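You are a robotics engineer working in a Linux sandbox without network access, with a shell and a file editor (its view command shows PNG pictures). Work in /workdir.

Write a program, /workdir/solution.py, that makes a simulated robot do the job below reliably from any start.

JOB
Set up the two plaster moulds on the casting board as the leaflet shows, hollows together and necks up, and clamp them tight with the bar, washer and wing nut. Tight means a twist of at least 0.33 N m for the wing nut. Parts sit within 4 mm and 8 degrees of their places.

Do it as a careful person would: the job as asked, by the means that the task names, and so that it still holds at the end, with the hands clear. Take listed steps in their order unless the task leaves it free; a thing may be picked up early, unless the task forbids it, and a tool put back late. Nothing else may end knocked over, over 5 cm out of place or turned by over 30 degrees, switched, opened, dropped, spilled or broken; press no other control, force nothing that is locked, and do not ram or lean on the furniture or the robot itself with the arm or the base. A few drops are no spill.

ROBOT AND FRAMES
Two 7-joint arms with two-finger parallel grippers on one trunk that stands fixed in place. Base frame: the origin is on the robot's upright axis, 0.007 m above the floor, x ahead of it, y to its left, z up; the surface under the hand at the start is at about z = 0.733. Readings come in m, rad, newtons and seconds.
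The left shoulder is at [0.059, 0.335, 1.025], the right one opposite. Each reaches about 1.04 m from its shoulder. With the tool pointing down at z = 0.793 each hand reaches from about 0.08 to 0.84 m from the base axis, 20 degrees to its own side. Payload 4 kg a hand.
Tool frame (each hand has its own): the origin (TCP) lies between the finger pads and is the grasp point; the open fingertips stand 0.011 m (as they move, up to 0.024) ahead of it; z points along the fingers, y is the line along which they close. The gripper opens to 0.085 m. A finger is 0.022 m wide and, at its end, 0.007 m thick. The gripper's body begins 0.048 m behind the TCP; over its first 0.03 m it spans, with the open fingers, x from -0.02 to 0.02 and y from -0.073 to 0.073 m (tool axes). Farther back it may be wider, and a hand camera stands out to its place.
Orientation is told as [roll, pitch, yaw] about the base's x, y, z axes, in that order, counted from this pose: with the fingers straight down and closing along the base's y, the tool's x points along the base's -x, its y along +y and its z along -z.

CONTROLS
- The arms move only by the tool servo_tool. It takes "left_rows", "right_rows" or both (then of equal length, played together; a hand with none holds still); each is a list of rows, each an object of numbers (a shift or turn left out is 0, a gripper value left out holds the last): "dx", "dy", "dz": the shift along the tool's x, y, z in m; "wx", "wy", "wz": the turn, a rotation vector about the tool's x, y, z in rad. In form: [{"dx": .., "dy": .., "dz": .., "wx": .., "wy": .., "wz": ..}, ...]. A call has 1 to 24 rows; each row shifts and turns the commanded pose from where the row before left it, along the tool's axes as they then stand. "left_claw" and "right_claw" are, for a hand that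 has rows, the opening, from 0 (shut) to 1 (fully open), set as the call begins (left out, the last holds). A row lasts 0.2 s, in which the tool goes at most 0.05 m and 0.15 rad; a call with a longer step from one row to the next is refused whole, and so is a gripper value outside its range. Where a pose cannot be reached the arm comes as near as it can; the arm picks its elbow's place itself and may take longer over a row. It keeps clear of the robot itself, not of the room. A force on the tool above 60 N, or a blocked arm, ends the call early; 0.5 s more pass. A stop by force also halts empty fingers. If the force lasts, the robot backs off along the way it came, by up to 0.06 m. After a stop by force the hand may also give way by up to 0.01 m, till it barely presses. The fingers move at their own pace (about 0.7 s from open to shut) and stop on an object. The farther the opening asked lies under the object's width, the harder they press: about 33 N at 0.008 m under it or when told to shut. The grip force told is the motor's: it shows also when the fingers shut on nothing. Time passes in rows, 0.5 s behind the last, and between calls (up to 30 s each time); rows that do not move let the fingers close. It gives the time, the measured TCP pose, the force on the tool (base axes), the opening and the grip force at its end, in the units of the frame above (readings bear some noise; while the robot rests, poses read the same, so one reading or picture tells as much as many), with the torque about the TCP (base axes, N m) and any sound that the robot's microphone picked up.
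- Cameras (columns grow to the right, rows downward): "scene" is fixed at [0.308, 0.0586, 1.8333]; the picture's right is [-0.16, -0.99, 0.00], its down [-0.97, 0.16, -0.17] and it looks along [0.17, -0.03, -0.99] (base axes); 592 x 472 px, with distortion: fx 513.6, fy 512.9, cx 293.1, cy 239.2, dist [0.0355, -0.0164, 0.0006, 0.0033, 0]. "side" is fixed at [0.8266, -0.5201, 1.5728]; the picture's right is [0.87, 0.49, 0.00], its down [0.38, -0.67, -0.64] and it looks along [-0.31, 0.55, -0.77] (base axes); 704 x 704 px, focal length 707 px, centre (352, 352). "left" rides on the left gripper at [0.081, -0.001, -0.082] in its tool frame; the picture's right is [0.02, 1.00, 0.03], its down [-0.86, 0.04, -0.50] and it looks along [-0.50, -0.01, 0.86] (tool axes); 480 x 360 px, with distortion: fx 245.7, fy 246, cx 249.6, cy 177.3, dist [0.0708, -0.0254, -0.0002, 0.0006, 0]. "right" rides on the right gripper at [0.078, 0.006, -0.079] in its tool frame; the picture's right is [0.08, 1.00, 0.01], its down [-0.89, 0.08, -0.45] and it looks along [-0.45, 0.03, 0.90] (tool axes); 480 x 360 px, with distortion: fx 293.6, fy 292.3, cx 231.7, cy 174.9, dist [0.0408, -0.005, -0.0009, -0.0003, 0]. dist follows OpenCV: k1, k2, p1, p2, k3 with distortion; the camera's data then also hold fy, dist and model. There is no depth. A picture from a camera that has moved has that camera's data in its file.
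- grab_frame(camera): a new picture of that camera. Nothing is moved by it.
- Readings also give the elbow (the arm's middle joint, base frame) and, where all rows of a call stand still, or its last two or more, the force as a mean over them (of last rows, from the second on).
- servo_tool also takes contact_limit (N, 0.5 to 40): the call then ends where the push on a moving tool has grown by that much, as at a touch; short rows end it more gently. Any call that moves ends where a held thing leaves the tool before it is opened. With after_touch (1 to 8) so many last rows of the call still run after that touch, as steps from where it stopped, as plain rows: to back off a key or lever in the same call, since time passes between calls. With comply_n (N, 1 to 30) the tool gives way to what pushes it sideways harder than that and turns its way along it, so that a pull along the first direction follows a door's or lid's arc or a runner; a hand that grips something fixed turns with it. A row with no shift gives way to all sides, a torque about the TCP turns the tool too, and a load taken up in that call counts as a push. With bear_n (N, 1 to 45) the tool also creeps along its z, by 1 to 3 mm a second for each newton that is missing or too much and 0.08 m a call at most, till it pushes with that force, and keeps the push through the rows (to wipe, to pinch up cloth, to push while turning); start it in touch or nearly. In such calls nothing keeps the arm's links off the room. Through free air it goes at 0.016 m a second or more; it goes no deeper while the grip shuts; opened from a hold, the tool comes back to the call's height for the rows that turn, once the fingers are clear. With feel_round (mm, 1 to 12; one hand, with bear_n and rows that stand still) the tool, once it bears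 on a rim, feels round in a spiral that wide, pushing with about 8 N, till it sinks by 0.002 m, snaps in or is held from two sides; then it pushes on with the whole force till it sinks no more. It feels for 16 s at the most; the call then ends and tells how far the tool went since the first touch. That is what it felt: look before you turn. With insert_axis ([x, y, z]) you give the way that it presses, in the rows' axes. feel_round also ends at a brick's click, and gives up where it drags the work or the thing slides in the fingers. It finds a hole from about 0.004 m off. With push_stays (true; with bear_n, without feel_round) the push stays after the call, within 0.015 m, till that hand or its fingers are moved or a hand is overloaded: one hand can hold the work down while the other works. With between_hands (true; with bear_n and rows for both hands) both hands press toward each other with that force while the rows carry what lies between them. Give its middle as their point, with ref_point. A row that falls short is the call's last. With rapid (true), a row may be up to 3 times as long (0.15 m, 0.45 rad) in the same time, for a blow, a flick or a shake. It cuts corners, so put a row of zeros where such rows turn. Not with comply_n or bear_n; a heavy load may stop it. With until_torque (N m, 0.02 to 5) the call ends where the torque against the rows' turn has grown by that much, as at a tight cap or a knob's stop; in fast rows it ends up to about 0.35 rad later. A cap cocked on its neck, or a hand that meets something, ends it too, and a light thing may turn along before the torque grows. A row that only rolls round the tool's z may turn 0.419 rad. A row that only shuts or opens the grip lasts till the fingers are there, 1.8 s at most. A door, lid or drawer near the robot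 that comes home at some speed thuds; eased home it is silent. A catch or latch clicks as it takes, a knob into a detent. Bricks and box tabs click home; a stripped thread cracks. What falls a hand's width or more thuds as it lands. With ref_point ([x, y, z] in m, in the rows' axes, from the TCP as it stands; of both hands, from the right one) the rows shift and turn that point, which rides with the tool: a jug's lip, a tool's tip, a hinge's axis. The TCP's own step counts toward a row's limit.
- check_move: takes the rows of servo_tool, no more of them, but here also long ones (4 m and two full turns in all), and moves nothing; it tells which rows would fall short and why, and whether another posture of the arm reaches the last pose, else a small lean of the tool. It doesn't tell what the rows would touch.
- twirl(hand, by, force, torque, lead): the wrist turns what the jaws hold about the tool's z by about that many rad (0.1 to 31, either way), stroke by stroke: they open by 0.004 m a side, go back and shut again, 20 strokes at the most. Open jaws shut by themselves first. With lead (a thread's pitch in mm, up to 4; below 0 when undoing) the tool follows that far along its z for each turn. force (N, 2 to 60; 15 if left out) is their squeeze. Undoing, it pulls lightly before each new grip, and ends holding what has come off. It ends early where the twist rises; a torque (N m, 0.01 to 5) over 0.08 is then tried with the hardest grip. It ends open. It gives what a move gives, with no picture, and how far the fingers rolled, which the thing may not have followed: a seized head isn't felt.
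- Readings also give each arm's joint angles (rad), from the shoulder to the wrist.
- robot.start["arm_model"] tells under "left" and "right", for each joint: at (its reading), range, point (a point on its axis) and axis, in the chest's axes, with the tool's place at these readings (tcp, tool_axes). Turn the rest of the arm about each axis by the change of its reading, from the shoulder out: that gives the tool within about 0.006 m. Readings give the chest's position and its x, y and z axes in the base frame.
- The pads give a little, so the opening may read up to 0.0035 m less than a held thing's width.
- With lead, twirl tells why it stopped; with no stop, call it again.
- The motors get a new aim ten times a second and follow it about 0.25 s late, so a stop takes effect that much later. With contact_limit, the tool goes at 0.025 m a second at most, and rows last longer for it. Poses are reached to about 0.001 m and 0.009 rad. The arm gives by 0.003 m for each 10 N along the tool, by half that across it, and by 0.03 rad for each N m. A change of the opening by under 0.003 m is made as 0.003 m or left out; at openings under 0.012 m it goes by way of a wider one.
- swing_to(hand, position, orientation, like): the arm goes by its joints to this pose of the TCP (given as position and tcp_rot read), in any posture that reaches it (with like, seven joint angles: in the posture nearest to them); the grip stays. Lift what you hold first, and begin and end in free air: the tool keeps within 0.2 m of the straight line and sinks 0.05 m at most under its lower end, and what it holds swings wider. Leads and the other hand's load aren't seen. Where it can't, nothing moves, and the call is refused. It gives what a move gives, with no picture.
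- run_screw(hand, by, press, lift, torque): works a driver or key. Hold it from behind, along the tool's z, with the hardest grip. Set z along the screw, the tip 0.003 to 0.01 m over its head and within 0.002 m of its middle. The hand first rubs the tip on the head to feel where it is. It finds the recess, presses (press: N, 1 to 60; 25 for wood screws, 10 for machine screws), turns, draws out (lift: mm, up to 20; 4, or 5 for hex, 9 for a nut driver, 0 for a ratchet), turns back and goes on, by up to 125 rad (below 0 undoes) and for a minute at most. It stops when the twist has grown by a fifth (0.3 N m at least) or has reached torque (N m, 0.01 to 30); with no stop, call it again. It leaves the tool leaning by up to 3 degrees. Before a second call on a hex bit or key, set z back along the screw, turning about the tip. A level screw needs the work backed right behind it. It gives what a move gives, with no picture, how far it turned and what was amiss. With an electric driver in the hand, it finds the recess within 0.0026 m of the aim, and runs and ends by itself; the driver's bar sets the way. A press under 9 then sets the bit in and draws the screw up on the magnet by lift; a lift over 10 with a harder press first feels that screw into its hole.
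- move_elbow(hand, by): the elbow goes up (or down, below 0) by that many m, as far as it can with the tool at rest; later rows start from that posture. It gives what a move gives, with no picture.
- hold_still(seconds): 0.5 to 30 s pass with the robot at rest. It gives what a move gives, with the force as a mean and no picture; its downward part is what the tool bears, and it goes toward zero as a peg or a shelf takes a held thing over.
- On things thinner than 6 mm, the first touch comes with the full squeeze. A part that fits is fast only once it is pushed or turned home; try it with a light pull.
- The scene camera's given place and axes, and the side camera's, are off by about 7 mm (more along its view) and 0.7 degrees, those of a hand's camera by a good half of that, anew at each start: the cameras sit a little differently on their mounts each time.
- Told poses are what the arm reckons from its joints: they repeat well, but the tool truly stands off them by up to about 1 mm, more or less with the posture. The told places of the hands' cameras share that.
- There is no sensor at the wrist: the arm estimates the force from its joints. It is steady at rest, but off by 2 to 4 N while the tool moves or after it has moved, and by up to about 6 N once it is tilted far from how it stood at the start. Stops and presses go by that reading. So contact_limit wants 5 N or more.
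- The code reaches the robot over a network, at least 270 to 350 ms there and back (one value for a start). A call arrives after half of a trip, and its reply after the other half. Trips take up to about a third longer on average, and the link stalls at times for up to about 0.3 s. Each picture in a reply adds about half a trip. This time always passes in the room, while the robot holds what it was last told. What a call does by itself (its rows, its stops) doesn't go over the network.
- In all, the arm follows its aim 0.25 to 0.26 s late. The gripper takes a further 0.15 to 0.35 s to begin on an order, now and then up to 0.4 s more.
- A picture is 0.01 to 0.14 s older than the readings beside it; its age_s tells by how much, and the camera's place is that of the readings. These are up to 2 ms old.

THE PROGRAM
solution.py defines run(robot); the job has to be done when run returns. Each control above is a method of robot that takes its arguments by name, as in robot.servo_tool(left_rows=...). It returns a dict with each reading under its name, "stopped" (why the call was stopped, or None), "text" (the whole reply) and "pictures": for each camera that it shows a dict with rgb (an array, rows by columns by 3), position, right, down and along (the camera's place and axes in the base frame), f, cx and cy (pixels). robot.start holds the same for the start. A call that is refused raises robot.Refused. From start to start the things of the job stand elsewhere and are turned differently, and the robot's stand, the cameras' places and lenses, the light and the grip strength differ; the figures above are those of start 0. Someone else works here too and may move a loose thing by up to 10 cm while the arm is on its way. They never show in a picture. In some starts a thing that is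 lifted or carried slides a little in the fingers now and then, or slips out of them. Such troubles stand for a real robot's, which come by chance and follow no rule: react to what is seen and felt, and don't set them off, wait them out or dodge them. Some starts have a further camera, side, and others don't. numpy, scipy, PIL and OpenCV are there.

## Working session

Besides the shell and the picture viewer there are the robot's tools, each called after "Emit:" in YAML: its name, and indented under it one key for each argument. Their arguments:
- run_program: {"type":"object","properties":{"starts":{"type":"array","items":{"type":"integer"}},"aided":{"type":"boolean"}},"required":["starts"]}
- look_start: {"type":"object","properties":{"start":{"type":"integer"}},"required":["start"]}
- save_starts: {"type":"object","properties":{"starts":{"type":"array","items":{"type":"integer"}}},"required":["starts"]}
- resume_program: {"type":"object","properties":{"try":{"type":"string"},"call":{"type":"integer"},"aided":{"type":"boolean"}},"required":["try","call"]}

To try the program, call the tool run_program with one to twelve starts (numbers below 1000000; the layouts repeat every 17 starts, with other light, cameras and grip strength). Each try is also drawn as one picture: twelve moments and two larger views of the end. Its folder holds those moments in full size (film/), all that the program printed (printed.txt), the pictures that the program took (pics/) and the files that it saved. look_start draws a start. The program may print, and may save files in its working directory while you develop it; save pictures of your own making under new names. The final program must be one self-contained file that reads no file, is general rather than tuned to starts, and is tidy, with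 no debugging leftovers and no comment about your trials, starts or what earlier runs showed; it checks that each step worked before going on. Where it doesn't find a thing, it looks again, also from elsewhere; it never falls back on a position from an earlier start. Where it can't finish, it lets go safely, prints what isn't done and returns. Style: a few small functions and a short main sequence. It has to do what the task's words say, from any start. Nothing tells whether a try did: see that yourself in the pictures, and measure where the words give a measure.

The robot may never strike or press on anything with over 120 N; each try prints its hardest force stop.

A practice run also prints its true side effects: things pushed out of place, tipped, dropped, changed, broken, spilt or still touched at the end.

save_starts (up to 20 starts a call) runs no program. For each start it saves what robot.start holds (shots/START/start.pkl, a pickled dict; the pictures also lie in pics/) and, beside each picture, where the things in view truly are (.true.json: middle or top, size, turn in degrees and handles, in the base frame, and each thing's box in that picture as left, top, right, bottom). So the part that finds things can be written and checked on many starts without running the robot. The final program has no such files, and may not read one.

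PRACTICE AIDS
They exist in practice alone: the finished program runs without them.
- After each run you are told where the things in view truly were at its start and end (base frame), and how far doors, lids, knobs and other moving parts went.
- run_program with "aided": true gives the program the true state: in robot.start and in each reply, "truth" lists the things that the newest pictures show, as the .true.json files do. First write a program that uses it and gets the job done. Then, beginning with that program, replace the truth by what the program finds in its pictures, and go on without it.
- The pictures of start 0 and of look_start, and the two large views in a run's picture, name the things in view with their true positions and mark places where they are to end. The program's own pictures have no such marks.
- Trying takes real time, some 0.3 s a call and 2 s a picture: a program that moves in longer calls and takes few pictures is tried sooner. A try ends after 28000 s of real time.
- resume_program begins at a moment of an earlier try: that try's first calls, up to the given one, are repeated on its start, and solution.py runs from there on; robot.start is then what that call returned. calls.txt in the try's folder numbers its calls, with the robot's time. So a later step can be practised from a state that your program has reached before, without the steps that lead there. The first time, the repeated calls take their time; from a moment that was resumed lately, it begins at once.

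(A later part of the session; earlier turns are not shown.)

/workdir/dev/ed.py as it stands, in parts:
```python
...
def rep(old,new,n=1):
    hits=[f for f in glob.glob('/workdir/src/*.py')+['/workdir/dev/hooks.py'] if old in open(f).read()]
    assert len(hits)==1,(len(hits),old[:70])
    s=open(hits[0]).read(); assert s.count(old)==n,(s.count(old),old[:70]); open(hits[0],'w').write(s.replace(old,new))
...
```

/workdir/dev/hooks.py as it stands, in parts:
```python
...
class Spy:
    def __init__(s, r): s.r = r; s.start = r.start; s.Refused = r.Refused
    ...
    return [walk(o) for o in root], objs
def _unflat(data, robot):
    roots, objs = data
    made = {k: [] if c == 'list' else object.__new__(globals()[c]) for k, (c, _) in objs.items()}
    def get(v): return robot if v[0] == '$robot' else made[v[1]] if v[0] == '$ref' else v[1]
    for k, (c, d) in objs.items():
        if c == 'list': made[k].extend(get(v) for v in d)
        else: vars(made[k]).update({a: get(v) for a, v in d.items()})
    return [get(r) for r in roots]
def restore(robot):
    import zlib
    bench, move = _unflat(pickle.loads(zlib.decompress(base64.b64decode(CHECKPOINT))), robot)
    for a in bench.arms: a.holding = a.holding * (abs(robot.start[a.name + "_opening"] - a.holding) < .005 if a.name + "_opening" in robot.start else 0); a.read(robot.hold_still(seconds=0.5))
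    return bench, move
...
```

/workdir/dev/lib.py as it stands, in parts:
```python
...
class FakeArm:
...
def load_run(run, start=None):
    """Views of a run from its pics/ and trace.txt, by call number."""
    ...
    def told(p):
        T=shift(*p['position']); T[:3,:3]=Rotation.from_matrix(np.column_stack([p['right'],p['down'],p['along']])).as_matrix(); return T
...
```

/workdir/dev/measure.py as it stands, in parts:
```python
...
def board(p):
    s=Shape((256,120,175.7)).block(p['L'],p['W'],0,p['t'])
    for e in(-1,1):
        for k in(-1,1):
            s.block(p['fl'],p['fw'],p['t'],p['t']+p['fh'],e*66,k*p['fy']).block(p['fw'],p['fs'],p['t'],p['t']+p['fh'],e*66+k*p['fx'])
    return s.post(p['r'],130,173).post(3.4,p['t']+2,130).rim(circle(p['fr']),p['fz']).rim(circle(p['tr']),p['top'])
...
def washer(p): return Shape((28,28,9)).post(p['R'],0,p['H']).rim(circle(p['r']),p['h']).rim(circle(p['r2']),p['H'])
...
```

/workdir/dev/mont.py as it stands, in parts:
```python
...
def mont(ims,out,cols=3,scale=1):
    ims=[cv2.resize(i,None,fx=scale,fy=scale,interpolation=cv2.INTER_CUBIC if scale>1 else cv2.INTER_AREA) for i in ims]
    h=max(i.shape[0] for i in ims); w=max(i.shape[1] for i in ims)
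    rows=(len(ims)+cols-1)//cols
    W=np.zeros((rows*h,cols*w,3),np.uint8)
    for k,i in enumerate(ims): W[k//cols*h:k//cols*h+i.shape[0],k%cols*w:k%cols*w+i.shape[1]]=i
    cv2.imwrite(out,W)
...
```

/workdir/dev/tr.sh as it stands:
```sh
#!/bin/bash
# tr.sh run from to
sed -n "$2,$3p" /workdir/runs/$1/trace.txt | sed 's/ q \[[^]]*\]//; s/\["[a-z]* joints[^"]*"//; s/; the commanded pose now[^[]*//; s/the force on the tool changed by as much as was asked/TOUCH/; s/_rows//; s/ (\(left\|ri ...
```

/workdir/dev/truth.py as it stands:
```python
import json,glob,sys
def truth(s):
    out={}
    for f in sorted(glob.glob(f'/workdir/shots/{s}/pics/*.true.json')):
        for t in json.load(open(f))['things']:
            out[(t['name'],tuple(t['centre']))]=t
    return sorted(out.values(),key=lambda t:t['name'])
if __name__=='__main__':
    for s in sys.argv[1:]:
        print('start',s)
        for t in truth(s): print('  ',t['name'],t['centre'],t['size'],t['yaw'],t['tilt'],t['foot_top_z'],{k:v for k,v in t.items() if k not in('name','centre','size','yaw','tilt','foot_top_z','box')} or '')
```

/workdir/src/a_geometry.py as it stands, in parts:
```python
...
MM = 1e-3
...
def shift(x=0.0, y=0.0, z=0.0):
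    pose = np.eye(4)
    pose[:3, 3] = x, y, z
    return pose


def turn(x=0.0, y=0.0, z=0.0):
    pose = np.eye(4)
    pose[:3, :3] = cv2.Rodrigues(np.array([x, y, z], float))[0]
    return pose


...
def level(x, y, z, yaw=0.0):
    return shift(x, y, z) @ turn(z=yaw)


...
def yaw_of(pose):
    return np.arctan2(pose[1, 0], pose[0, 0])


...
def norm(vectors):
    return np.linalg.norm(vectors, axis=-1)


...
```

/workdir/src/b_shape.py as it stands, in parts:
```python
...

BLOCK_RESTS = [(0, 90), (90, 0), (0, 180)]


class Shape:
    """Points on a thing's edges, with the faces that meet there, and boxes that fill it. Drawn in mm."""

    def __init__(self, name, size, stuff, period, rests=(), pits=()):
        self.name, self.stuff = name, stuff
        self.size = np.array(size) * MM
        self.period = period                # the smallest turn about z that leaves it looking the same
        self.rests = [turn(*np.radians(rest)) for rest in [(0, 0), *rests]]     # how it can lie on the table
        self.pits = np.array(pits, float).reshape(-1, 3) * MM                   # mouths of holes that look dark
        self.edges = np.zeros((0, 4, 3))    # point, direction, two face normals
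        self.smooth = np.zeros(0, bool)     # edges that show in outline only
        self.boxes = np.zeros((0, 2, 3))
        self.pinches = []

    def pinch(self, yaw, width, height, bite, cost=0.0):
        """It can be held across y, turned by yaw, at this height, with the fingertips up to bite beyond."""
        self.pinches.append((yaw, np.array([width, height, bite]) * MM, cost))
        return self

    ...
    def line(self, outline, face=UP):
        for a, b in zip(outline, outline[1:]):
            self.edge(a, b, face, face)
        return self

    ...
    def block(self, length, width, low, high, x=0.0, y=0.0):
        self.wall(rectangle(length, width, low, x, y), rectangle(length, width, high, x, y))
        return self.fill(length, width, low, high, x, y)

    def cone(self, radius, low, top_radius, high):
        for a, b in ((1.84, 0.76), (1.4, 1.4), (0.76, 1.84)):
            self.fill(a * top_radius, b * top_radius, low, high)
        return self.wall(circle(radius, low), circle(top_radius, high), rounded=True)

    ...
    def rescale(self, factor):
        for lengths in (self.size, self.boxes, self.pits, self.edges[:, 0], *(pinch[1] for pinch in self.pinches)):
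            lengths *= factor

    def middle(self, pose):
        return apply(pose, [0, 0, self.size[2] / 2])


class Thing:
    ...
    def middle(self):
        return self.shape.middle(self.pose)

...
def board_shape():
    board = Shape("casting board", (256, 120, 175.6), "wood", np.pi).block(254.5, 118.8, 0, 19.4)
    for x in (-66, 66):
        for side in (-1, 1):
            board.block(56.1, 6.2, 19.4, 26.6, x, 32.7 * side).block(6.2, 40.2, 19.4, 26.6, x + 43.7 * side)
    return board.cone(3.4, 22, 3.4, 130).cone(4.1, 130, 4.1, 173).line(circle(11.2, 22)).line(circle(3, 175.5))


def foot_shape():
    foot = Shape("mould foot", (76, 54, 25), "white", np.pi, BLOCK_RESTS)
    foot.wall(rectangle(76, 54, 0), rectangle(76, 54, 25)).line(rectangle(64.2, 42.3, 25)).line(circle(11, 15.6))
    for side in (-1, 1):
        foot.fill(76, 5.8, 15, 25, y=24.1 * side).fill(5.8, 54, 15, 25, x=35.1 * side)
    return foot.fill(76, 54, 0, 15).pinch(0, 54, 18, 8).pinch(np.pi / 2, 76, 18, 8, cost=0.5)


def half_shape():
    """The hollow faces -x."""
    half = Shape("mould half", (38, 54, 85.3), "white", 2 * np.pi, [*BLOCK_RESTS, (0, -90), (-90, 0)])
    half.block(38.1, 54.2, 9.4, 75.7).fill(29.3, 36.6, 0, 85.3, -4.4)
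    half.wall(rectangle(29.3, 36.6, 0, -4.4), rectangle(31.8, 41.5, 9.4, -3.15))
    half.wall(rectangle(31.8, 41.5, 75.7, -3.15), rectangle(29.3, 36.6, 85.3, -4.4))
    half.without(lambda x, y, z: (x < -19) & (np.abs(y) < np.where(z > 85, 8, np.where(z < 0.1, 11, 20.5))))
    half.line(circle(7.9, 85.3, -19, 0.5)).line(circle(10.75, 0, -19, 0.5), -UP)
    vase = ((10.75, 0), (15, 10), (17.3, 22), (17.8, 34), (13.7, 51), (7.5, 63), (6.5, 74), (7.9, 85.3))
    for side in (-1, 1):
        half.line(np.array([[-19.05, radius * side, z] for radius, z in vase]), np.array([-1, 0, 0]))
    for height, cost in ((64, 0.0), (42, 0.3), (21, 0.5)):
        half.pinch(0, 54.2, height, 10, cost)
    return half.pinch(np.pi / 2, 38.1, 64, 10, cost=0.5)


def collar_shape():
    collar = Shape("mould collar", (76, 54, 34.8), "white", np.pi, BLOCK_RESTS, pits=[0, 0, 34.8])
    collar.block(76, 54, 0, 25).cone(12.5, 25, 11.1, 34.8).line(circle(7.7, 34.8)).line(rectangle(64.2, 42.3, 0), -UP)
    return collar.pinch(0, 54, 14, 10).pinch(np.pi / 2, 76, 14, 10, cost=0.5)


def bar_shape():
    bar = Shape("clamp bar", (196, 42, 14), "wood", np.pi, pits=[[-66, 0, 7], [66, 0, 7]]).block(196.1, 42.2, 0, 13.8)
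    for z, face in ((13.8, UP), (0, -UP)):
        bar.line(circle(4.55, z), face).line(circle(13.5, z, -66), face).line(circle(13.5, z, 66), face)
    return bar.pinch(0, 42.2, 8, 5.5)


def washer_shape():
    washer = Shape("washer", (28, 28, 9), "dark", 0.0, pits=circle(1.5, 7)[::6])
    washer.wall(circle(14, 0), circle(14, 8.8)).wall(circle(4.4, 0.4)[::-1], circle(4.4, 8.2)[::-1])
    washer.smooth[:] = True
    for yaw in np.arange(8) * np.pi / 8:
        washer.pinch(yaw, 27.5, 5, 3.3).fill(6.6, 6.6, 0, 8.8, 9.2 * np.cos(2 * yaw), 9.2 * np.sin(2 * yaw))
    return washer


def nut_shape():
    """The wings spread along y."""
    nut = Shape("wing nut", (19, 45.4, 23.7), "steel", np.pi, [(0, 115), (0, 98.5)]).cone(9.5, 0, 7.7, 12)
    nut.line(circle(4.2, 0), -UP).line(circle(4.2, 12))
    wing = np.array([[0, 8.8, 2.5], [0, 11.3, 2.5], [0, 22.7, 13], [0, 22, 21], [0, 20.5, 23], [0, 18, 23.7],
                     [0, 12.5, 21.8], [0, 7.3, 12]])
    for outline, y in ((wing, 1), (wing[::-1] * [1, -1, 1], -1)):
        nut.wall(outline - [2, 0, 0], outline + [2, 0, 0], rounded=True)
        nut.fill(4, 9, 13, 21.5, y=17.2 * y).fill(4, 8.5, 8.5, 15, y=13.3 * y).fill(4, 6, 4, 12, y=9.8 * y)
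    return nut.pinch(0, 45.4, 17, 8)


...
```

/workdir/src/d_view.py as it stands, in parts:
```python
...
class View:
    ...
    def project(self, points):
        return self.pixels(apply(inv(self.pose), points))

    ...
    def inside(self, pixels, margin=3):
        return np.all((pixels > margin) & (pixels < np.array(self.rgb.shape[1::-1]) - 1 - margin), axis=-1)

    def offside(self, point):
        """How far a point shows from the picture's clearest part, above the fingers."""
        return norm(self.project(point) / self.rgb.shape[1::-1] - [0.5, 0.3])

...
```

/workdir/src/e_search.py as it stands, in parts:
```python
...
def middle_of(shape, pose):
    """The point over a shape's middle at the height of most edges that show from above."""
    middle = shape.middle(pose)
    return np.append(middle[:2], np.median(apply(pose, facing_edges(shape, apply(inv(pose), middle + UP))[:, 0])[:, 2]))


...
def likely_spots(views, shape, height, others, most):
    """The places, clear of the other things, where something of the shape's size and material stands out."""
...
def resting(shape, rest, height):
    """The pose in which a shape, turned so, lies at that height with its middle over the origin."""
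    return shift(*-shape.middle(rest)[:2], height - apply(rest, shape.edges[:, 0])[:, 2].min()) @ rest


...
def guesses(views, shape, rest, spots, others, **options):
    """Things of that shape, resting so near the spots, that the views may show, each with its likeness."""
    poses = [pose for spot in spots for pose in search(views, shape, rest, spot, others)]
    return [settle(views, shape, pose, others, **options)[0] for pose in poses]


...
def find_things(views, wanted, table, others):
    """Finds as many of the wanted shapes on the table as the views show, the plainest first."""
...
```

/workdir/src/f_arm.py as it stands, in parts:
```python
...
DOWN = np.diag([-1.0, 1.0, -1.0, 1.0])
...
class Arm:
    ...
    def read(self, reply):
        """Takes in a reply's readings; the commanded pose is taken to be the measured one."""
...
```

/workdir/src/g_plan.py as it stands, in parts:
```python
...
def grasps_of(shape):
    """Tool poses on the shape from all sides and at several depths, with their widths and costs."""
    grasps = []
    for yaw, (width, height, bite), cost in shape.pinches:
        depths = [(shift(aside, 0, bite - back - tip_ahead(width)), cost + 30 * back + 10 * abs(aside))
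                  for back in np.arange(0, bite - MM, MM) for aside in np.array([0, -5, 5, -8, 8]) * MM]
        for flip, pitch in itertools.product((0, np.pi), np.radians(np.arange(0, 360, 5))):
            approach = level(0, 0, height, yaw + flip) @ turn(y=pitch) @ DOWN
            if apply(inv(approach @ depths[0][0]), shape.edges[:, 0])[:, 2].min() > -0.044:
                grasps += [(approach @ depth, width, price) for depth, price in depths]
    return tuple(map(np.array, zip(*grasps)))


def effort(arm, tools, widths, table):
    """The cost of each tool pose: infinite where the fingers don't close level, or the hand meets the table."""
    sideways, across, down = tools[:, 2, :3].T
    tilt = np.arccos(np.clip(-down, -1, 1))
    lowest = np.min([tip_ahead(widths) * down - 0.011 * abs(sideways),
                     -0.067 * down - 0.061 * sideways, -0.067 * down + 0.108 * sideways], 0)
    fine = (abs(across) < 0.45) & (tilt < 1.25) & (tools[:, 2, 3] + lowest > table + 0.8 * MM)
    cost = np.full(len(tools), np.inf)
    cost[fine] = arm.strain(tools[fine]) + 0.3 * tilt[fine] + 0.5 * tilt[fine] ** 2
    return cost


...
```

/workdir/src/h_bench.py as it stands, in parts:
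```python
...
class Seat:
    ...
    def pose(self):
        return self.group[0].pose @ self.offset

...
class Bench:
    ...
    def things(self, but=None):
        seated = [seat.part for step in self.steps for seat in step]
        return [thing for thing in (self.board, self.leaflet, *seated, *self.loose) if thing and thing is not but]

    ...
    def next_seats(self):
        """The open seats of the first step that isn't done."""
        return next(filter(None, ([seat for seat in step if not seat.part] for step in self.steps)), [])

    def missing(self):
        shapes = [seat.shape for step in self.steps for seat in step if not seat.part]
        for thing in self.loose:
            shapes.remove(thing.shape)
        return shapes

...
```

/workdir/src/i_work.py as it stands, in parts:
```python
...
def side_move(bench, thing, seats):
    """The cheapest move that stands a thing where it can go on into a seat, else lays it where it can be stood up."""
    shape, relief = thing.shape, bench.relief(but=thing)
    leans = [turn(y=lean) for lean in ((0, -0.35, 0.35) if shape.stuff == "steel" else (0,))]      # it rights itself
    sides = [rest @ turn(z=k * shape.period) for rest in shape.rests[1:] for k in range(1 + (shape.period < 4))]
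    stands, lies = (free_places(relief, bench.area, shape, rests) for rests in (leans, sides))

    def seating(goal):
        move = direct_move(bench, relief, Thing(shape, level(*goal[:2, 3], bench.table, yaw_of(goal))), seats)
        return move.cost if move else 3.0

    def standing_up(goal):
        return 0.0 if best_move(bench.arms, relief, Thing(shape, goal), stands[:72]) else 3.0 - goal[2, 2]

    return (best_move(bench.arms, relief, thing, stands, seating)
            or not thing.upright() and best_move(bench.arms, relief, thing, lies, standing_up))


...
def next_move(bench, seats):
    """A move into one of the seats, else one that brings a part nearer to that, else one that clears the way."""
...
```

```bash
cd /workdir && python3 dev/digest.py 020 30
```

```text
020_start0 moves 12 [405] END cpu 66 strokes 15 [0.2, 0.05, 0.75] sounds [] short 0
020_start12 moves 9 [290] END cpu 117 strokes 0 [] sounds [('218', "heard: thud', 'stopped in row 6 (left hand): ")] short 0
  [111]    held mould half share 0.82 [-0.8 -0.   4.7  0.3  9.6 -1. ]
  [218] DROPPED
  [252] propped?
  [252]   found washer [371.7 168.5 752.6] 0.55 err [-0.3 -1.5  0.6] yaw 0.0 tilt 0.0/0
  [268] propped?
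  [268]   found washer [371.7 168.5 752.6] 0.55 err [-0.3 -1.5  0.6] yaw 0.0 tilt 0.0/0
  [286] propped?
  [286]   found washer [371.7 168.5 752.6] 0.55 err [-0.3 -1.5  0.6] yaw 0.0 tilt 0.0/0
020_start16 moves 13 [465] END cpu 73 strokes 15 [-0.12, 0.03, 0.77] sounds [] short 0
  [289]    review wing nut 0.78 (0.72 0.60) moved 7.8 err [-0.8  0.4  0.2] yaw 0.2 tilt 98.5/115
  [293]    review wing nut 0.81 (0.77 0.40) moved 7.4 err [-0.5 -0.2 -0.4] yaw 0.3 tilt 115.0/115
020_start29 moves 13 [335] END cpu 96 strokes 0 [] sounds [('297', "heard: thud', 'stopped (left hand): the held ")] short 0
  [47]    held mould foot share 0.88 [-0.7 -0.   3.5  0.3 43.5 -0.9]
  [87] DROPPED
  [91]   found mould half [712.2 177.4 775.3] 0.87 err [-0.8 -0.6  0.3] yaw -0.2 tilt 90.0/90
  not picked: [75] MOVE mould half left seat cost 0.00 from [708.1 198.8 822. ] to [575.  155.3 859.1] tilts [ 0. -0.] w 55 gap 9 cpu 40
  [158] MOVE mould half left SIDE cost 0.56 from [729.8 188.3 787.7] to [606.  307.3 787.4] tilts [-5. -5.] w 39 gap 9 cpu 61
  [178]   found mould half [606.3 328.3 774.9] 0.88 err [ 0.3 -0.7 -0.1] yaw -0.0 tilt 90.0/90
  [178] MOVE mould half left SIDE cost 1.66 from [606.3 300.3 785.7] to [606.  338.8 818.9] tilts [ 30. -60.] w 39 gap 9 cpu 68
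  [197]   found mould half [606.4 328.4 790.9] 0.67 err [ 0.4 -0.6 -0.1] yaw -0.1 tilt 0.0/0
  [233]    held mould collar share 0.72 [-0.3 -0.2  3.8  0.4 -3.9 -1.7]
  [236]    held mould collar share 0.76 [  0.3   0.5   6.9  -0.1 -16.8   2. ]
  [297] DROPPED
  [331] propped?
  [331]   found washer [436.3 142.3 736. ] 0.38 err [  5.3   1.3 -25. ] yaw -0.0 tilt 12.0/90
020_start33 moves 13 [435] END cpu 69 strokes 15 [0.04, 0.22, 0.85] sounds [] short 0
  [254]    review wing nut 0.79 (0.75 0.68) moved 7.9 err [-0.2  0.3  1. ] yaw 0.5 tilt 98.5/115
  [258]    review wing nut 0.84 (0.76 0.35) moved 7.8 err [0.2 0.4 0.1] yaw 0.5 tilt 115.0/115
020_start46 moves 15 [454] END cpu 85 strokes 15 [0.01, 0.04, 0.87] sounds [('87', "heard: thud', 'stopped in row 6 (right hand):"), ('210', "heard: thud', 'stopped (left hand): the held "), ('308', "heard: thud', 'stopped in row 6 (left hand): ")] short 0
  [87] DROPPED
  [90]   found mould half [ 651.2 -300.6  791.2] 0.77 err [0.2 0.4 0.2] yaw -0.3 tilt 0.0/0
  not picked: [75] MOVE mould half right seat cost 0.00 from [ 655.4 -302.4  822.7] to [575.7  21.5 859.3] tilts [0. 0.] w 55 gap 9 cpu 39
  [102]    held mould half share 0.76 [ 0.3  0.   6.  -1.4  5.9 -0.5]
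  [169]    held mould half share 0.82 [-0.4  0.   3.  -2.  11.8 -0.3]
  [210] DROPPED
  [213]   found mould collar [477.1 299.9 765.6] 0.84 err [-0.9 -0.1 -0.4] yaw 0.0 tilt 0.0/0
  not picked: [198] MOVE mould collar left seat cost 0.00 from [407.1 366.5 772.4] to [575.2 136.2 886. ] tilts [0. 0.] w 55 gap 9 cpu 68
  [293] DROPPED
  [308] DROPPED
  not picked: [298] MOVE wing nut left seat cost 0.00 from [541.9 369.8 778.2] to [574.9  69.1 948.7] tilts [0. 0.] w 46 gap 9 cpu 79
```

```bash
cd /workdir && ls runs/020_start12/pics | tail -42 | head -8; ls runs/020_start29/pics | tail -40 | head -6; bash dev/tr.sh 020_start12 213 221 170; echo; bash dev/tr.sh 020_start29 290 300 170; echo;  bash dev/tr.sh 020_start46 286 296 170; cat dev/mont.py
```

```text
281_right.json
281_right.png
283_right.json
283_right.png
286_left.json
286_left.png
288_left.json
288_left.png
318_left.json
318_left.png
323_left.json
323_left.png
326_left.json
326_left.png
213 servo {left: (5, [-0.0, 0.3, 95.4, -0.0, 1.0, -0.5]), contact_limit: 7} -> t568 [386.4 -27.6 772.1] F [-0.7, -0.8, 0.0] T [-0.02, -0.12, 0.08] o 0.0612 g 0.0  ]
214 look {camera: left}
215 servo {left: (1, [-0.4, -0.5, 0.2, 1.0, 1.0, -0.2]), contact_limit: 7} -> t570 [387.4 -27.  772.2] F [-1.2, -1.9, -0.2] T [0.2, -0.23, 0.04] o 0.0612 g 0.1  ]
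216 servo {left: (1, [0.0, 0.0, 0.0, 0.0, 0.0, 0.0]), left_claw: 0.36} -> t571 [387.1 -26.5 772.1] F [-1.4, -0.4, -0.3] T [0.05, -0.14, -0.02] o 0.0428 g 34.6  ]
217 servo {left: (3, [-0.1, 0.0, -30.0, -0.0, 0.0, -0.0])} -> t573 [387.1 -26.8 801.9] F [-2.2, -0.5, -2.4] T [0.13, -0.42, 0.13] o 0.0428 g 34.5  ]
218 servo {left: (6, [-0.5, 0.1, -179.8, 1.0, -0.0, -0.0])} -> t575 [387.3 -26.2 981.5] F [-1.2, 0.1, -1.1] T [0.15, -0.27, 0.17] o 0.0312 g 0.0 stopped in row 6: the hel
219 swing {hand: left} -> t576 [387.3 -26.3 981.4] F [-2.3, -0.7, -0.7] T [0.32, -0.45, 0.05] o 0.0312 g 0.0  []
220 servo {left: (1, [0.0, 0.0, 0.0, 0.0, 0.0, 0.0]), left_claw: 1.0} -> t578 [387.3 -26.3 981.3] F [-2.3, -0.6, -0.6] T [0.34, -0.46, 0.04] o 0.0853 g 0.1  ]
221 look {camera: left}

290 look {camera: left}
291 servo {left: (1, [2.5, -0.4, 0.2, 1.0, -1.0, -2.0]), contact_limit: 7} -> t717 [371.9 169.2 773.9] F [0.1, -0.8, -0.9] T [0.13, 0.1, 0.04] o 0.0461 g 0.1  ]
292 servo {left: (13, [0.0, -0.0, 15.0, -0.0, -0.0, 0.0]), contact_limit: 6} -> t719 [371.5 169.  769.4] F [2.0, -0.3, 0.5] T [-0.16, 0.51, 0.13] o 0.0461 g 0.2 stopped i
293 servo {left: (1, [0.0, 0.0, -2.7, -0.0, -0.0, -0.0])} -> t720 [371.3 169.3 772.2] F [1.1, 0.0, 0.1] T [-0.12, 0.33, 0.06] o 0.0461 g 0.1  ]
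294 servo {left: (1, [0.0, 0.0, 0.0, 0.0, 0.0, 0.0]), left_claw: 0.18} -> t722 [371.5 169.2 772.4] F [1.1, -0.2, 0.4] T [-0.09, 0.33, 0.06] o 0.0283 g 86.0  ]
295 servo {left: (3, [0.0, 0.1, -30.0, -0.0, 0.0, -0.0])} -> t723 [371.1 169.6 802.1] F [0.9, -0.1, -0.6] T [0.09, 0.37, 0.15] o 0.0283 g 85.9  ]
296 servo {left: (6, [-0.1, 0.1, -179.7, -1.0, 0.5, 0.0])} -> t725 [370.9 169.8 982.4] F [1.0, -1.4, -0.1] T [0.26, 0.3, 0.09] o 0.0283 g 85.4  ]
297 swing {hand: left} -> t728 [416.8 147.1 987. ] F [1.6, -1.6, -1.2] T [0.02, 0.38, 0.07] o 0.0161 g 0.1 stopped: the held thing left the tool; the commanded pose is no
298 swing {hand: left} -> t729 [416.7 147.  987.1] F [1.8, -1.7, -1.3] T [0.02, 0.41, 0.08] o 0.0161 g 0.0  []
299 servo {left: (1, [0.0, 0.0, 0.0, 0.0, 0.0, 0.0]), left_claw: 1.0} -> t731 [416.7 147.  987.1] F [1.7, -1.7, -1.2] T [0.02, 0.41, 0.08] o 0.0852 g 0.1  ]
300 look {camera: left}

286 servo {left: (13, [9.7, 0.0, 11.5, -0.0, 0.0, 0.0]), contact_limit: 6} -> t680 [ 544.7 -135.3  768.5] F [-0.8, -1.2, 1.0] T [0.08, -0.39, 0.01] o 0.0647 g 0.1 stopped
287 servo {left: (1, [-2.3, 0.0, -2.7, -0.0, -0.0, -0.0])} -> t681 [ 545.9 -135.1  772. ] F [0.0, -0.8, 0.1] T [0.05, -0.3, -0.06] o 0.0647 g 0.2  ]
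288 servo {left: (1, [0.0, 0.0, 0.0, 0.0, 0.0, 0.0]), left_claw: 0.40} -> t682 [ 545.8 -135.1  771.7] F [-0.1, -0.7, -0.2] T [0.06, -0.32, -0.06] o 0.0463 g 49.0  ]
289 servo {left: (3, [-19.4, -0.0, -22.9, -0.0, 0.0, -0.0])} -> t684 [ 545.4 -134.8  802.1] F [0.6, -1.5, -2.6] T [0.15, -0.57, -0.19] o 0.0463 g 48.9  ]
290 servo {left: (7, [-135.4, -0.5, -160.0, 0.8, -1.0, 0.4])} -> t686 [ 546.8 -135.  1012.1] F [-0.3, -1.1, -1.7] T [0.18, -0.52, 0.04] o 0.0463 g 48.8  ]
291 swing {hand: left} -> t692 [ 541.8  364.3 1010.9] F [-2.9, -2.2, -4.1] T [-0.35, -0.3, -0.12] o 0.0463 g 49.0  []
292 look {camera: left}
293 servo {left: (12, [-187.8, -0.3, 133.1, 1.7, -14.5, 3.6]), contact_limit: 7} -> t700 [542.3 364.6 844.7] F [-2.5, -4.0, -3.9] T [-0.23, -0.25, -0.04] o 0.0348 g 0.1 s
294 servo {left: (3, [24.4, -0.0, -17.5, 0.0, 0.0, -0.0])} -> t702 [541.8 364.4 874.7] F [-2.1, -3.7, -6.7] T [-0.46, -0.09, -0.2] o 0.0348 g 0.0  ]
295 servo {left: (5, [108.7, -0.3, -78.1, -1.0, 2.0, -0.0])} -> t703 [ 542.6  364.6 1008.4] F [-1.0, -4.9, -4.2] T [-0.31, -0.14, -0.24] o 0.0348 g 0.0  ]
296 swing {hand: left} -> t704 [ 542.8  364.7 1008.3] F [-0.2, -4.4, -4.2] T [-0.36, -0.08, -0.33] o 0.0348 g 0.0  []
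import sys,cv2,numpy as np
def mont(ims,out,cols=3,scale=1):
    ims=[cv2.resize(i,None,fx=scale,fy=scale,interpolation=cv2.INTER_CUBIC if scale>1 else cv2.INTER_AREA) for i in ims]
    h=max(i.shape[0] for i in ims); w=max(i.shape[1] for i in ims)
    rows=(len(ims)+cols-1)//cols
    W=np.zeros((rows*h,cols*w,3),np.uint8)
    for k,i in enumerate(ims): W[k//cols*h:k//cols*h+i.shape[0],k%cols*w:k%cols*w+i.shape[1]]=i
    cv2.imwrite(out,W)
if __name__=='__main__':
    mont([cv2.imread(f) for f in sys.argv[4:]],sys.argv[1],int(sys.argv[2]),float(sys.argv[3]))
```

```bash
cd /workdir && ls runs/020_start12/pics | grep png | tr '\n' ' ' | tail -c 700; echo; ls runs/020_start29/pics | grep png | tr '\n' ' ' | tail -c 500; echo; cat dev/lib.py
```

```text
ight.png 176_left.png 178_left.png 180_left.png 187_left.png 191_left.png 196_left.png 201_left.png 203_left.png 205_left.png 211_left.png 215_left.png 220_left.png 223_left.png 225_left.png 227_left.png 234_left.png 237_left.png 242_left.png 245_left.png 247_left.png 250_left.png 257_left.png 259_left.png 261_left.png 263_left.png 265_left.png 270_right.png 272_right.png 274_right.png 276_right.png 278_right.png 281_right.png 283_right.png 286_left.png 288_left.png 291_left.png 293_left.png 296_left.png 298_left.png 300_left.png 302_right.png 304_right.png 306_right.png 308_right.png 312_left.png 314_left.png 316_left.png 319_left.png 322_right.png 324_right.png 326_right.png 328_right.png 
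51_left.png 256_left.png 260_left.png 262_left.png 264_left.png 271_left.png 274_left.png 279_left.png 282_left.png 284_left.png 286_left.png 293_left.png 296_left.png 301_left.png 304_left.png 306_left.png 308_left.png 315_left.png 318_left.png 323_left.png 326_left.png 328_left.png 331_left.png 341_left.png 343_left.png 345_left.png 347_left.png 349_left.png 354_right.png 356_right.png 358_right.png 360_right.png 362_right.png 364_right.png 367_right.png 370_left.png 372_left.png 374_left.png 
import glob,sys,pickle,time
sys.path.insert(0,'/workdir/dev')
exec(''.join(l for f in sorted(glob.glob('/workdir/src/*.py')) for l in open(f) if '# DEV' not in l))
from mont import mont
from truth import truth
np.set_printoptions(precision=2,suppress=True,linewidth=200)
SCALES=np.array([100.,97.86,98.35,102.18,102.08,98.35,102.04,100.78,98.16,105.78,112.13,107.09,107.38,97.4,111.4,104.19,109.12])*0.00949
def S(s): return np.diag([s,s,s,1.])
def draw(view,items,z=2,crop=None,size=None):
    im=cv2.resize(np.ascontiguousarray(view.rgb[:,:,::-1]),None,fx=z,fy=z,interpolation=cv2.INTER_CUBIC); allp=[]
    for k,(shape,pose,*o) in enumerate(items):
        _,px,_=visible_edges(view,shape,pose,o[0] if o else ())
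        for u in (px+0.5)*z-0.5: cv2.circle(im,tuple(np.round(u).astype(int)),1 if z>2 else 0,[(0,255,0),(0,0,255),(255,0,255),(255,200,0)][k%4],-1)
        allp.append(px)
    if crop and len(allp[0]):
        p=allp[0]*z; c=(p.max(0)+p.min(0))/2; r=int((p.max(0)-p.min(0)).max()+crop*z)
        im=cv2.resize(cv2.getRectSubPix(im,(r,r),tuple(c)),(size,size),interpolation=cv2.INTER_AREA)
    return im
class FakeArm:
    def __init__(self,name): self.name=name; self.correction=np.eye(4); self.side=1 if name=='left' else -1
def load_shots(f):
    out=[]; arms={n:FakeArm(n) for n in('left','right')}
    for x in pickle.load(open(f,'rb')):
        T=np.eye(4); T[:3,:3]=x['R']; T[:3,3]=x['p']; a=arms[x['hand']]; a.pose=T; a.opening=x['opening']
        v=View(x['pic'],a); v.tag=x['tag']; v.name=x['hand']; v.opening=x['opening']; v.truth=x.get('truth'); out.append(v)
    return out
def load_run(run, start=None):
    """Views of a run from its pics/ and trace.txt, by call number."""
    import json,re,os
    from PIL import Image
    s=int(run.rstrip('/').split('start')[1]); st=pickle.load(open(f'/workdir/shots/{s}/start.pkl','rb'))
    arms={n:FakeArm(n) for n in('left','right')}; mount={}
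    def told(p):
        T=shift(*p['position']); T[:3,:3]=Rotation.from_matrix(np.column_stack([p['right'],p['down'],p['along']])).as_matrix(); return T
    for n in arms:
        T=shift(*st[n+'_position']); T[:3,:3]=Rotation.from_euler('xyz',st[n+'_tcp_rot']).as_matrix()@DOWN[:3,:3]; mount[n]=inv(T)@told(st['pictures'][n])
    files=sorted(f for f in glob.glob(run+'/pics/*.json') if not os.path.basename(f).startswith('000')); out={}; op={'left':.085,'right':.085}; k=0
    for l in open(run+'/trace.txt'):
        n='left' if 'left' in l.split('->')[0] else 'right'
        if ' look ' not in l[:12]:
            m=re.search(r' o ([\d.]+)',l); op[n]=float(m.group(1)) if m else op[n]; continue
        if k>=len(files): break
        p=json.load(open(files[k])); p['rgb']=np.array(Image.open(files[k][:-4]+'png').convert('RGB')); k+=1
        a=arms[n]; a.pose=told(p)@inv(mount[n]); a.opening=op[n]; out[int(l.split()[0])]=View(p,a)
    return out,list(arms.values())
@functools.cache
def shape_named(name,z):
    s=globals()[name.split()[-1]+'_shape'](); s.rescale(z/s.size[2]); return s
def load_kept(run,kind=None):
    f=open(run+'/kept.pkl','rb')
    while True:
        try: k=pickle.load(f)
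        except EOFError: return
        if kind and k['kind']!=kind: continue
        v=object.__new__(View); vars(v).update(k['view']); v.maps={}; v.tone=cv2.GaussianBlur(np.log(v.rgb.astype(np.float32)+30),(0,0),0.7)
        k['view']=v; k['shape']=shape_named(k['shape'],float(k['size'][2])); yield k
def nearest_truth(k,pose):
    tt=[t for t in k['truth'] if t['name'].split()[-1]==k['shape'].name.split()[-1]]
    return min(tt,key=lambda t:norm(k['shape'].middle(pose)-t['centre']),default=None)
```

```bash
cd /workdir && export OMP_NUM_THREADS=1 && cat > /tmp/v.py <<'E'
exec(open('/workdir/dev/lib.py').read())
V,_=load_run('runs/020_start12'); ims=[]
def crops(V,p,n0,k=4):
    vs=[(n,v) for n,v in V.items() if n>n0 and v.inside(v.project(np.array(p)),20)]
    vs.sort(key=lambda nv:nv[1].offside(np.array(p)))
    return [np.ascontiguousarray(v.rgb[:,:,::-1]) for n,v in vs[:k]]
ims+=crops(V,[.385,-.032,.769],218,3)
import os,shutil
E
cat >> /tmp/v.py <<'E'
import json
from PIL import Image
fs=[f for f in sorted(glob.glob('runs/020_start29/pics/*.png'))][-16:]
ims+=[cv2.imread(f) for f in (fs[1],fs[3],fs[4])]
mont(ims,'/tmp/m.png',3,1)
E
python3 /tmp/v.py
```

```text
(no output)
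```

View /tmp/m.png

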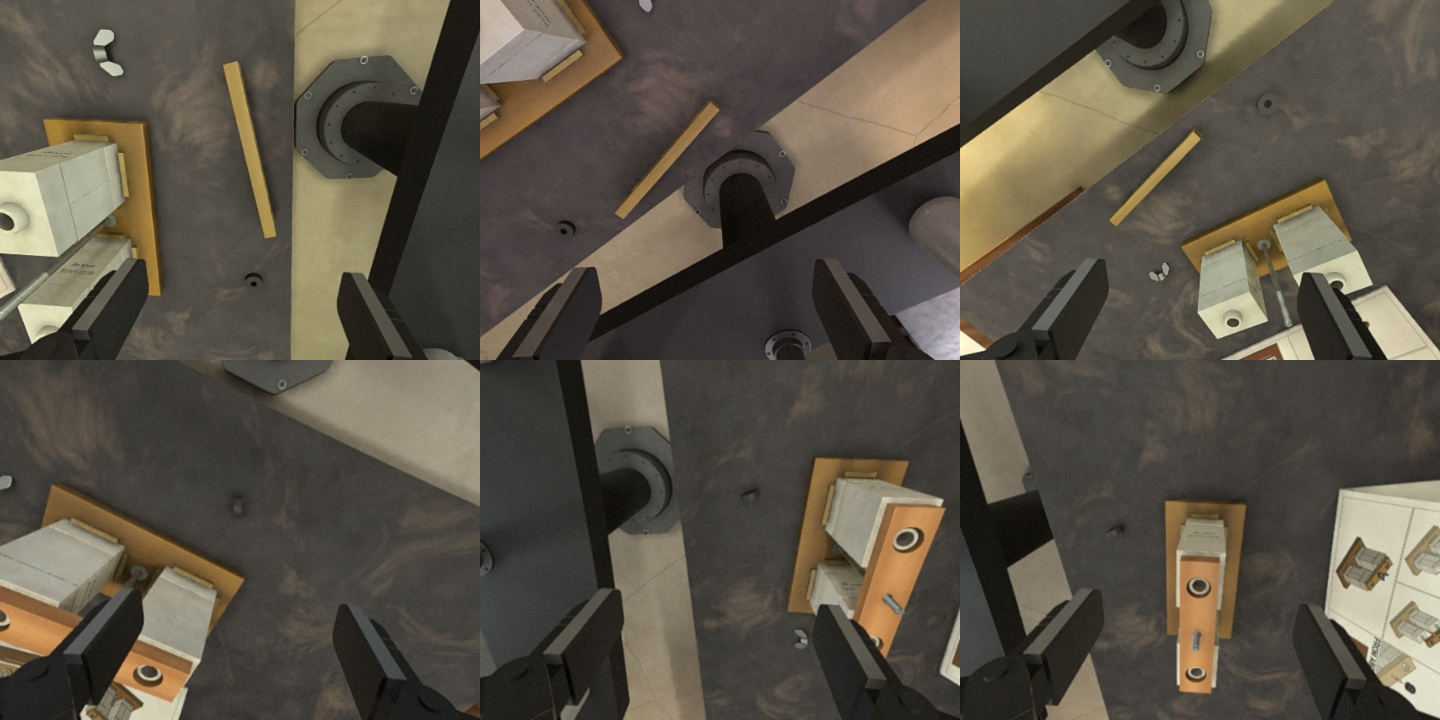

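Emit:
save_starts:
  starts: [29,46]

```text
shots/29: start.pkl, pics/000_scene.true.json, pics/000_right.true.json, pics/000_left.true.json, pics/000_side.true.json
shots/46: start.pkl, pics/000_scene.true.json, pics/000_right.true.json, pics/000_left.true.json, pics/000_side.true.json
```

```bash
cd /workdir && export OMP_NUM_THREADS=1 OPENBLAS_NUM_THREADS=1 && cat dev/ed.py && python3 - <<'E'
exec(open('dev/ed.py').read())
rep('''    def __init__(self, name, size, stuff, period, rests=(), pits=()):''','''    def __init__(self, name, size, stuff, period, rests=(), leans=(), pits=()):''')
rep('''        self.pits = np.array(pits, float)''','''        self.leans = [turn(*np.radians(lean)) for lean in [(0, 0), *leans]]     # from which it falls upright
        self.pits = np.array(pits, float)''')
rep('''    def pinch(self, yaw, width, height, bite, cost=0.0):
        """It can be held across y, turned by yaw, at this height, with the fingertips up to bite beyond."""
        self.pinches.append((yaw, np.array([width, height, bite]) * MM, cost))''','''    def pinch(self, way, width, height, bite, cost=0.0):
        """It can be held across that way's y axis at this height, with the fingertips up to bite beyond."""
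        self.pinches.append((way, np.array([width, height, bite]) * MM, cost))''')
rep('''BLOCK_RESTS = [(0, 90), (90, 0), (0, 180)]
''','''BLOCK_RESTS = [(0, 90), (90, 0), (0, 180)]
ON_EDGE, TOPPLING = [(90, 0)], [(52, 0), (-52, 0)]
ACROSS_X, ACROSS_Y, ACROSS_Z = turn(z=np.pi / 2), turn(), turn(x=np.pi / 2)
''')
rep('''.pinch(0, 54, 18, 8).pinch(np.pi / 2, 76, 18, 8, cost=0.5)''','''.pinch(ACROSS_Y, 54, 18, 8).pinch(ACROSS_X, 76, 18, 8, cost=0.5)''')
rep('''half.pinch(0, 54.2''','''half.pinch(ACROSS_Y, 54.2''')
rep('''half.pinch(np.pi / 2, 38.1''','''half.pinch(ACROSS_X, 38.1''')
rep('''collar.pinch(0, 54, 14, 10).pinch(np.pi / 2, 76''','''collar.pinch(ACROSS_Y, 54, 14, 10).pinch(ACROSS_X, 76''')
rep('''"wood", np.pi, pits=[[-66, 0, 7], [66, 0, 7]]).block(196.1, 42.2, 0, 13.8)''','''"wood", np.pi, ON_EDGE, TOPPLING, pits=[[-66, 0, 7], [66, 0, 7]])''')
rep('''    return bar.pinch(0, 42.2, 8, 5.5)''','''    return bar.block(196.1, 42.2, 0, 13.8).pinch(ACROSS_Y, 42.2, 8, 5.5).pinch(ACROSS_Z, 13.8, 6.9, -7)''')
rep('''"dark", 0.0, pits=''','''"dark", 0.0, ON_EDGE, TOPPLING, pits=''')
rep('''washer.pinch(yaw, 27.5, 5, 3.3)''','''washer.pinch(turn(z=yaw), 27.5, 5, 3.3)''')
rep('''9.2 * np.sin(2 * yaw))
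    return washer''','''9.2 * np.sin(2 * yaw))
    return washer.pinch(ACROSS_Z, 8.8, 4.4, -2)''')
rep('''[(0, 115), (0, 98.5)]).cone(9.5, 0, 7.7, 12)
    nut.line(''','''[(0, 115), (0, 98.5)], [(0, -20), (0, 20)])
    nut.cone(9.5, 0, 7.7, 12).line(''')
rep('''nut.pinch(0, 45.4''','''nut.pinch(ACROSS_Y, 45.4''')
rep('''    for yaw, (width, height, bite), cost in shape.pinches:''','''    for way, (width, height, bite), cost in shape.pinches:''')
rep('''np.arange(0, bite - MM, MM)''','''np.arange(0, max(bite - MM, MM), MM)''')
rep('''approach = level(0, 0, height, yaw + flip) @ turn(y=pitch) @ DOWN''','''approach = shift(z=height) @ way @ turn(z=flip) @ turn(y=pitch) @ DOWN''')
rep('''(abs(across) < 0.45)''','''(abs(across) < 0.65)''')
rep('''infinite where the fingers don't close level, or''','''infinite where it is tilted too far, or''')
rep('''    leans = [turn(y=lean) for lean in ((0, -0.35, 0.35) if shape.stuff == "steel" else (0,))]      # it rights itself
''','')
rep('''for rests in (leans, sides))''','''for rests in (shape.leans, sides))''')
E
cat > dev/state.py <<'E'
"""Offline: bench as of a checkpoint, with a run's views."""
exec(open('/workdir/dev/lib.py').read())
_h=open('/workdir/dev/hooks.py').read(); exec(_h[_h.index('def _unflat'):_h.index('def restore')])
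def bench_at(run,n):
    cps=sorted(glob.glob(run+'/cp*.pkl')); f=[c for c in cps if int(c[-7:-4])<=n][-1]
    b,_=_unflat(pickle.load(open(f,'rb')),None)
    V,arms=load_run(run)
    for a,t in zip(arms,b.arms): a.correction=t.correction
    for v in V.values(): v.pose=v.told@v.arm.correction
    scale=b.board.shape.size[2]/board_shape().size[2]; new={}
    def fresh(s):
        if s.name not in new:
            new[s.name]=globals()[s.name.split()[-1]+'_shape']()
            if s.name!='leaflet': new[s.name].rescale(scale)
        return new[s.name]
    for o in b.things()+[s for st in b.steps for s in st]: o.shape=fresh(o.shape)
    return b,V
def drop(b,name,near=None):
    c=[t for t in b.loose if name in t.shape.name]; t=min(c,key=lambda t:norm(t.middle()[:2]-near)) if near else c[0]; b.loose.remove(t); return t
def show(t): return f"{t.shape.name} {t.middle()*1000} tilt {np.degrees(np.arccos(np.clip(t.pose[2,2],-1,1))):.0f} yaw {np.degrees(yaw_of(t.pose)):.0f} score {t.score:.2f} credit {t.credit:.1f}"
def showmove(m):
    a,g=m.thing.pose@m.grasp,m.goal@m.grasp
    return f"{m.arm.name} {'seat' if m.seat else 'side'} cost {m.cost:.2f} from {a[:3,3]*1000} z{a[:3,2]} to {g[:3,3]*1000} z{g[:3,2]} w {m.width*1000:.0f} gap {m.gap*1000:.0f} goal tilt {np.degrees(np.arccos(np.clip(m.goal[2,2],-1,1))):.0f}"
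E
cat > /tmp/t.py <<'E'
exec(open('/workdir/dev/state.py').read())
for run,n,name in(('runs/020_start12',218,'bar'),('runs/020_start29',297,'washer')):
    b,V=bench_at(run,n); t=drop(b,name); vs=[v for k,v in V.items() if k>n]
    for k in (1,5,9,15):
        t0=time.time(); f=find_things(vs[:k],b.missing(),b.table,b.things()); print(run,k,[show(t) for t in f],'%.1fs'%(time.time()-t0))
        for rest in t.shape.rests:
            r=resting(t.shape,rest,b.table); sp=likely_spots(vs[:k],t.shape,middle_of(t.shape,r)[2],b.things(),8)
            for g in sorted(guesses(vs[:k],t.shape,r,sp,b.things()),key=lambda g:-g.credit)[:3]: print('      ',show(g))
    b.loose+=f
    if f: print(showmove(next_move(b,b.next_seats())))
E
python3 /tmp/t.py
```

```text
import glob
def rep(old,new,n=1):
    hits=[f for f in glob.glob('/workdir/src/*.py')+['/workdir/dev/hooks.py'] if old in open(f).read()]
    assert len(hits)==1,(len(hits),old[:70])
    s=open(hits[0]).read(); assert s.count(old)==n,(s.count(old),old[:70]); open(hits[0],'w').write(s.replace(old,new))
def redef(head,new):
    """Replaces the function or method whose def line starts with head."""
    hits=[f for f in glob.glob('/workdir/src/*.py') if '\n'+head in open(f).read()]
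    assert len(hits)==1,(hits,head)
    L=open(hits[0]).read().split('\n'); i=next(k for k,l in enumerate(L) if l.startswith(head)); ind=len(head)-len(head.lstrip()); j=i+1
    while j<len(L) and (not L[j].strip() or len(L[j])-len(L[j].lstrip())>ind): j+=1
    while not L[j-1].strip(): j-=1
    if not new:
        while j<len(L) and not L[j].strip(): j+=1
    open(hits[0],'w').write('\n'.join(L[:i]+(new.strip('\n').split('\n') if new else [])+L[j:]))
runs/020_start12 1 ['clamp bar [385.04 -32.36 769.39] tilt 90 yaw 107 score 0.93 credit 135.8'] 0.6s
       clamp bar [382.93 -10.39 755.05] tilt 0 yaw 116 score 0.31 credit 1.5
       clamp bar [395.28 -47.21 755.06] tilt 0 yaw 100 score 0.23 credit 0.7
       clamp bar [374.94  -6.74 755.04] tilt 0 yaw 100 score 0.25 credit 0.7
       clamp bar [385.04 -32.36 769.39] tilt 90 yaw 107 score 0.93 credit 135.8
       clamp bar [383.41 -27.68 769.43] tilt 90 yaw -73 score 0.88 credit 109.4
       clamp bar [388.1  -44.09 769.49] tilt 90 yaw -73 score 0.85 credit 92.6
runs/020_start12 5 ['clamp bar [385.48 -32.99 768.7 ] tilt 90 yaw 107 score 0.85 credit 114.1'] 2.9s
       clamp bar [544.22 678.86 755.01] tilt 0 yaw 7 score 0.53 credit 11.3
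       clamp bar [458.79 670.97 755.03] tilt 0 yaw 8 score 0.38 credit 5.4
       clamp bar [718.86 693.04 755.05] tilt 0 yaw 3 score 0.42 credit 4.0
       clamp bar [385.48 -32.99 768.7 ] tilt 90 yaw 107 score 0.85 credit 114.1
       clamp bar [385.27 -33.01 768.7 ] tilt 90 yaw -73 score 0.84 credit 112.8
       clamp bar [377.86  -8.15 768.78] tilt 90 yaw -73 score 0.69 credit 52.1
runs/020_start12 9 ['clamp bar [385.31 -32.36 769.26] tilt 90 yaw -73 score 0.85 credit 104.1'] 3.4s
       clamp bar [ 763.44 -605.83  755.06] tilt 0 yaw 6 score 0.40 credit 13.4
       clamp bar [ 538.48 -630.73  755.09] tilt 0 yaw 7 score 0.48 credit 12.7
       clamp bar [544.22 678.86 755.01] tilt 0 yaw 7 score 0.53 credit 11.3
       clamp bar [385.31 -32.36 769.26] tilt 90 yaw -73 score 0.85 credit 104.1
       clamp bar [386.59 -36.17 769.25] tilt 90 yaw 107 score 0.84 credit 82.2
       clamp bar [381.88 -21.07 769.27] tilt 90 yaw -73 score 0.81 credit 70.9
runs/020_start12 15 ['clamp bar [385.55 -32.87 769.32] tilt 90 yaw 107 score 0.88 credit 116.2'] 3.5s
       clamp bar [ 763.44 -605.83  755.06] tilt 0 yaw 6 score 0.40 credit 13.4
       clamp bar [ 538.48 -630.73  755.09] tilt 0 yaw 7 score 0.48 credit 12.7
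       clamp bar [544.22 678.86 755.01] tilt 0 yaw 7 score 0.53 credit 11.3
       clamp bar [385.55 -32.87 769.32] tilt 90 yaw 107 score 0.88 credit 116.2
       clamp bar [385.35 -32.92 769.31] tilt 90 yaw -73 score 0.87 credit 114.8
       clamp bar [382.98 -24.33 769.35] tilt 90 yaw 107 score 0.81 credit 71.7
left side cost 0.45 from [386.23 -35.54 800.8 ] z[-0.02  0.08 -1.  ] to [631.35 342.23 794.01] z[-0.23 -0.57 -0.79] w 14 gap 9 goal tilt 52
runs/020_start29 1 ['washer [430.07 140.3  761.63] tilt 90 yaw -156 score 0.62 credit 18.6'] 0.7s
       washer [312.32 105.98 751.96] tilt 0 yaw 0 score 0.21 credit 1.2
       washer [314.67 199.86 751.96] tilt 0 yaw -0 score 0.20 credit 0.9
       washer [311.12  74.88 751.96] tilt 0 yaw 0 score 0.11 credit 0.6
       washer [430.07 140.3  761.63] tilt 90 yaw -156 score 0.62 credit 18.6
       washer [316.5  106.12 761.64] tilt 90 yaw -87 score 0.61 credit 18.0
       washer [316.72 106.07 761.64] tilt 90 yaw 93 score 0.61 credit 17.9
runs/020_start29 5 ['washer [430.23 140.94 761.5 ] tilt 90 yaw -154 score 0.63 credit 24.6'] 1.9s
       washer [231.03 312.05 751.92] tilt 0 yaw -0 score 0.15 credit 0.9
       washer [432.65 140.68 751.99] tilt 0 yaw -0 score 0.04 credit 0.4
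       washer [780.27 243.02 751.94] tilt 0 yaw 0 score 0.12 credit 0.4
       washer [430.23 140.94 761.5 ] tilt 90 yaw -154 score 0.63 credit 24.6
       washer [430.32 140.73 761.51] tilt 90 yaw 26 score 0.57 credit 22.9
       washer [344.45 -11.57 761.64] tilt 90 yaw -80 score 0.33 credit 4.4
runs/020_start29 9 ['washer [430.23 140.94 761.51] tilt 90 yaw -154 score 0.63 credit 24.6'] 2.8s
       washer [ 550.48 -128.46  752.06] tilt 0 yaw -0 score 0.40 credit 7.0
       washer [ 836.91 -192.82  751.96] tilt 0 yaw -0 score 0.15 credit 1.1
       washer [793.04 235.13 752.06] tilt 0 yaw -0 score 0.10 credit 0.5
       washer [430.23 140.94 761.51] tilt 90 yaw -154 score 0.63 credit 24.6
       washer [430.33 140.74 761.49] tilt 90 yaw 26 score 0.57 credit 22.9
       washer [ 254.11 -332.62  761.66] tilt 90 yaw -64 score 0.28 credit 10.1
runs/020_start29 15 ['washer [430.53 140.91 761.66] tilt 90 yaw 25 score 0.64 credit 23.9'] 2.8s
       washer [434.02 146.49 751.91] tilt 0 yaw 0 score 0.25 credit 1.8
       washer [ 836.91 -192.82  751.96] tilt 0 yaw -0 score 0.15 credit 1.1
       washer [782.34 239.59 751.93] tilt 0 yaw -0 score 0.19 credit 0.3
       washer [430.53 140.91 761.66] tilt 90 yaw 25 score 0.64 credit 23.9
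       washer [430.44 141.12 761.66] tilt 90 yaw -155 score 0.65 credit 23.7
       washer [ 254.11 -332.62  761.66] tilt 90 yaw -64 score 0.28 credit 10.1
left side cost 0.31 from [433.73 134.14 780.84] z[-0.15  0.31 -0.94] to [544.   351.91 781.11] z[-0.   -0.31 -0.95] w 28 gap 9 goal tilt 52
```

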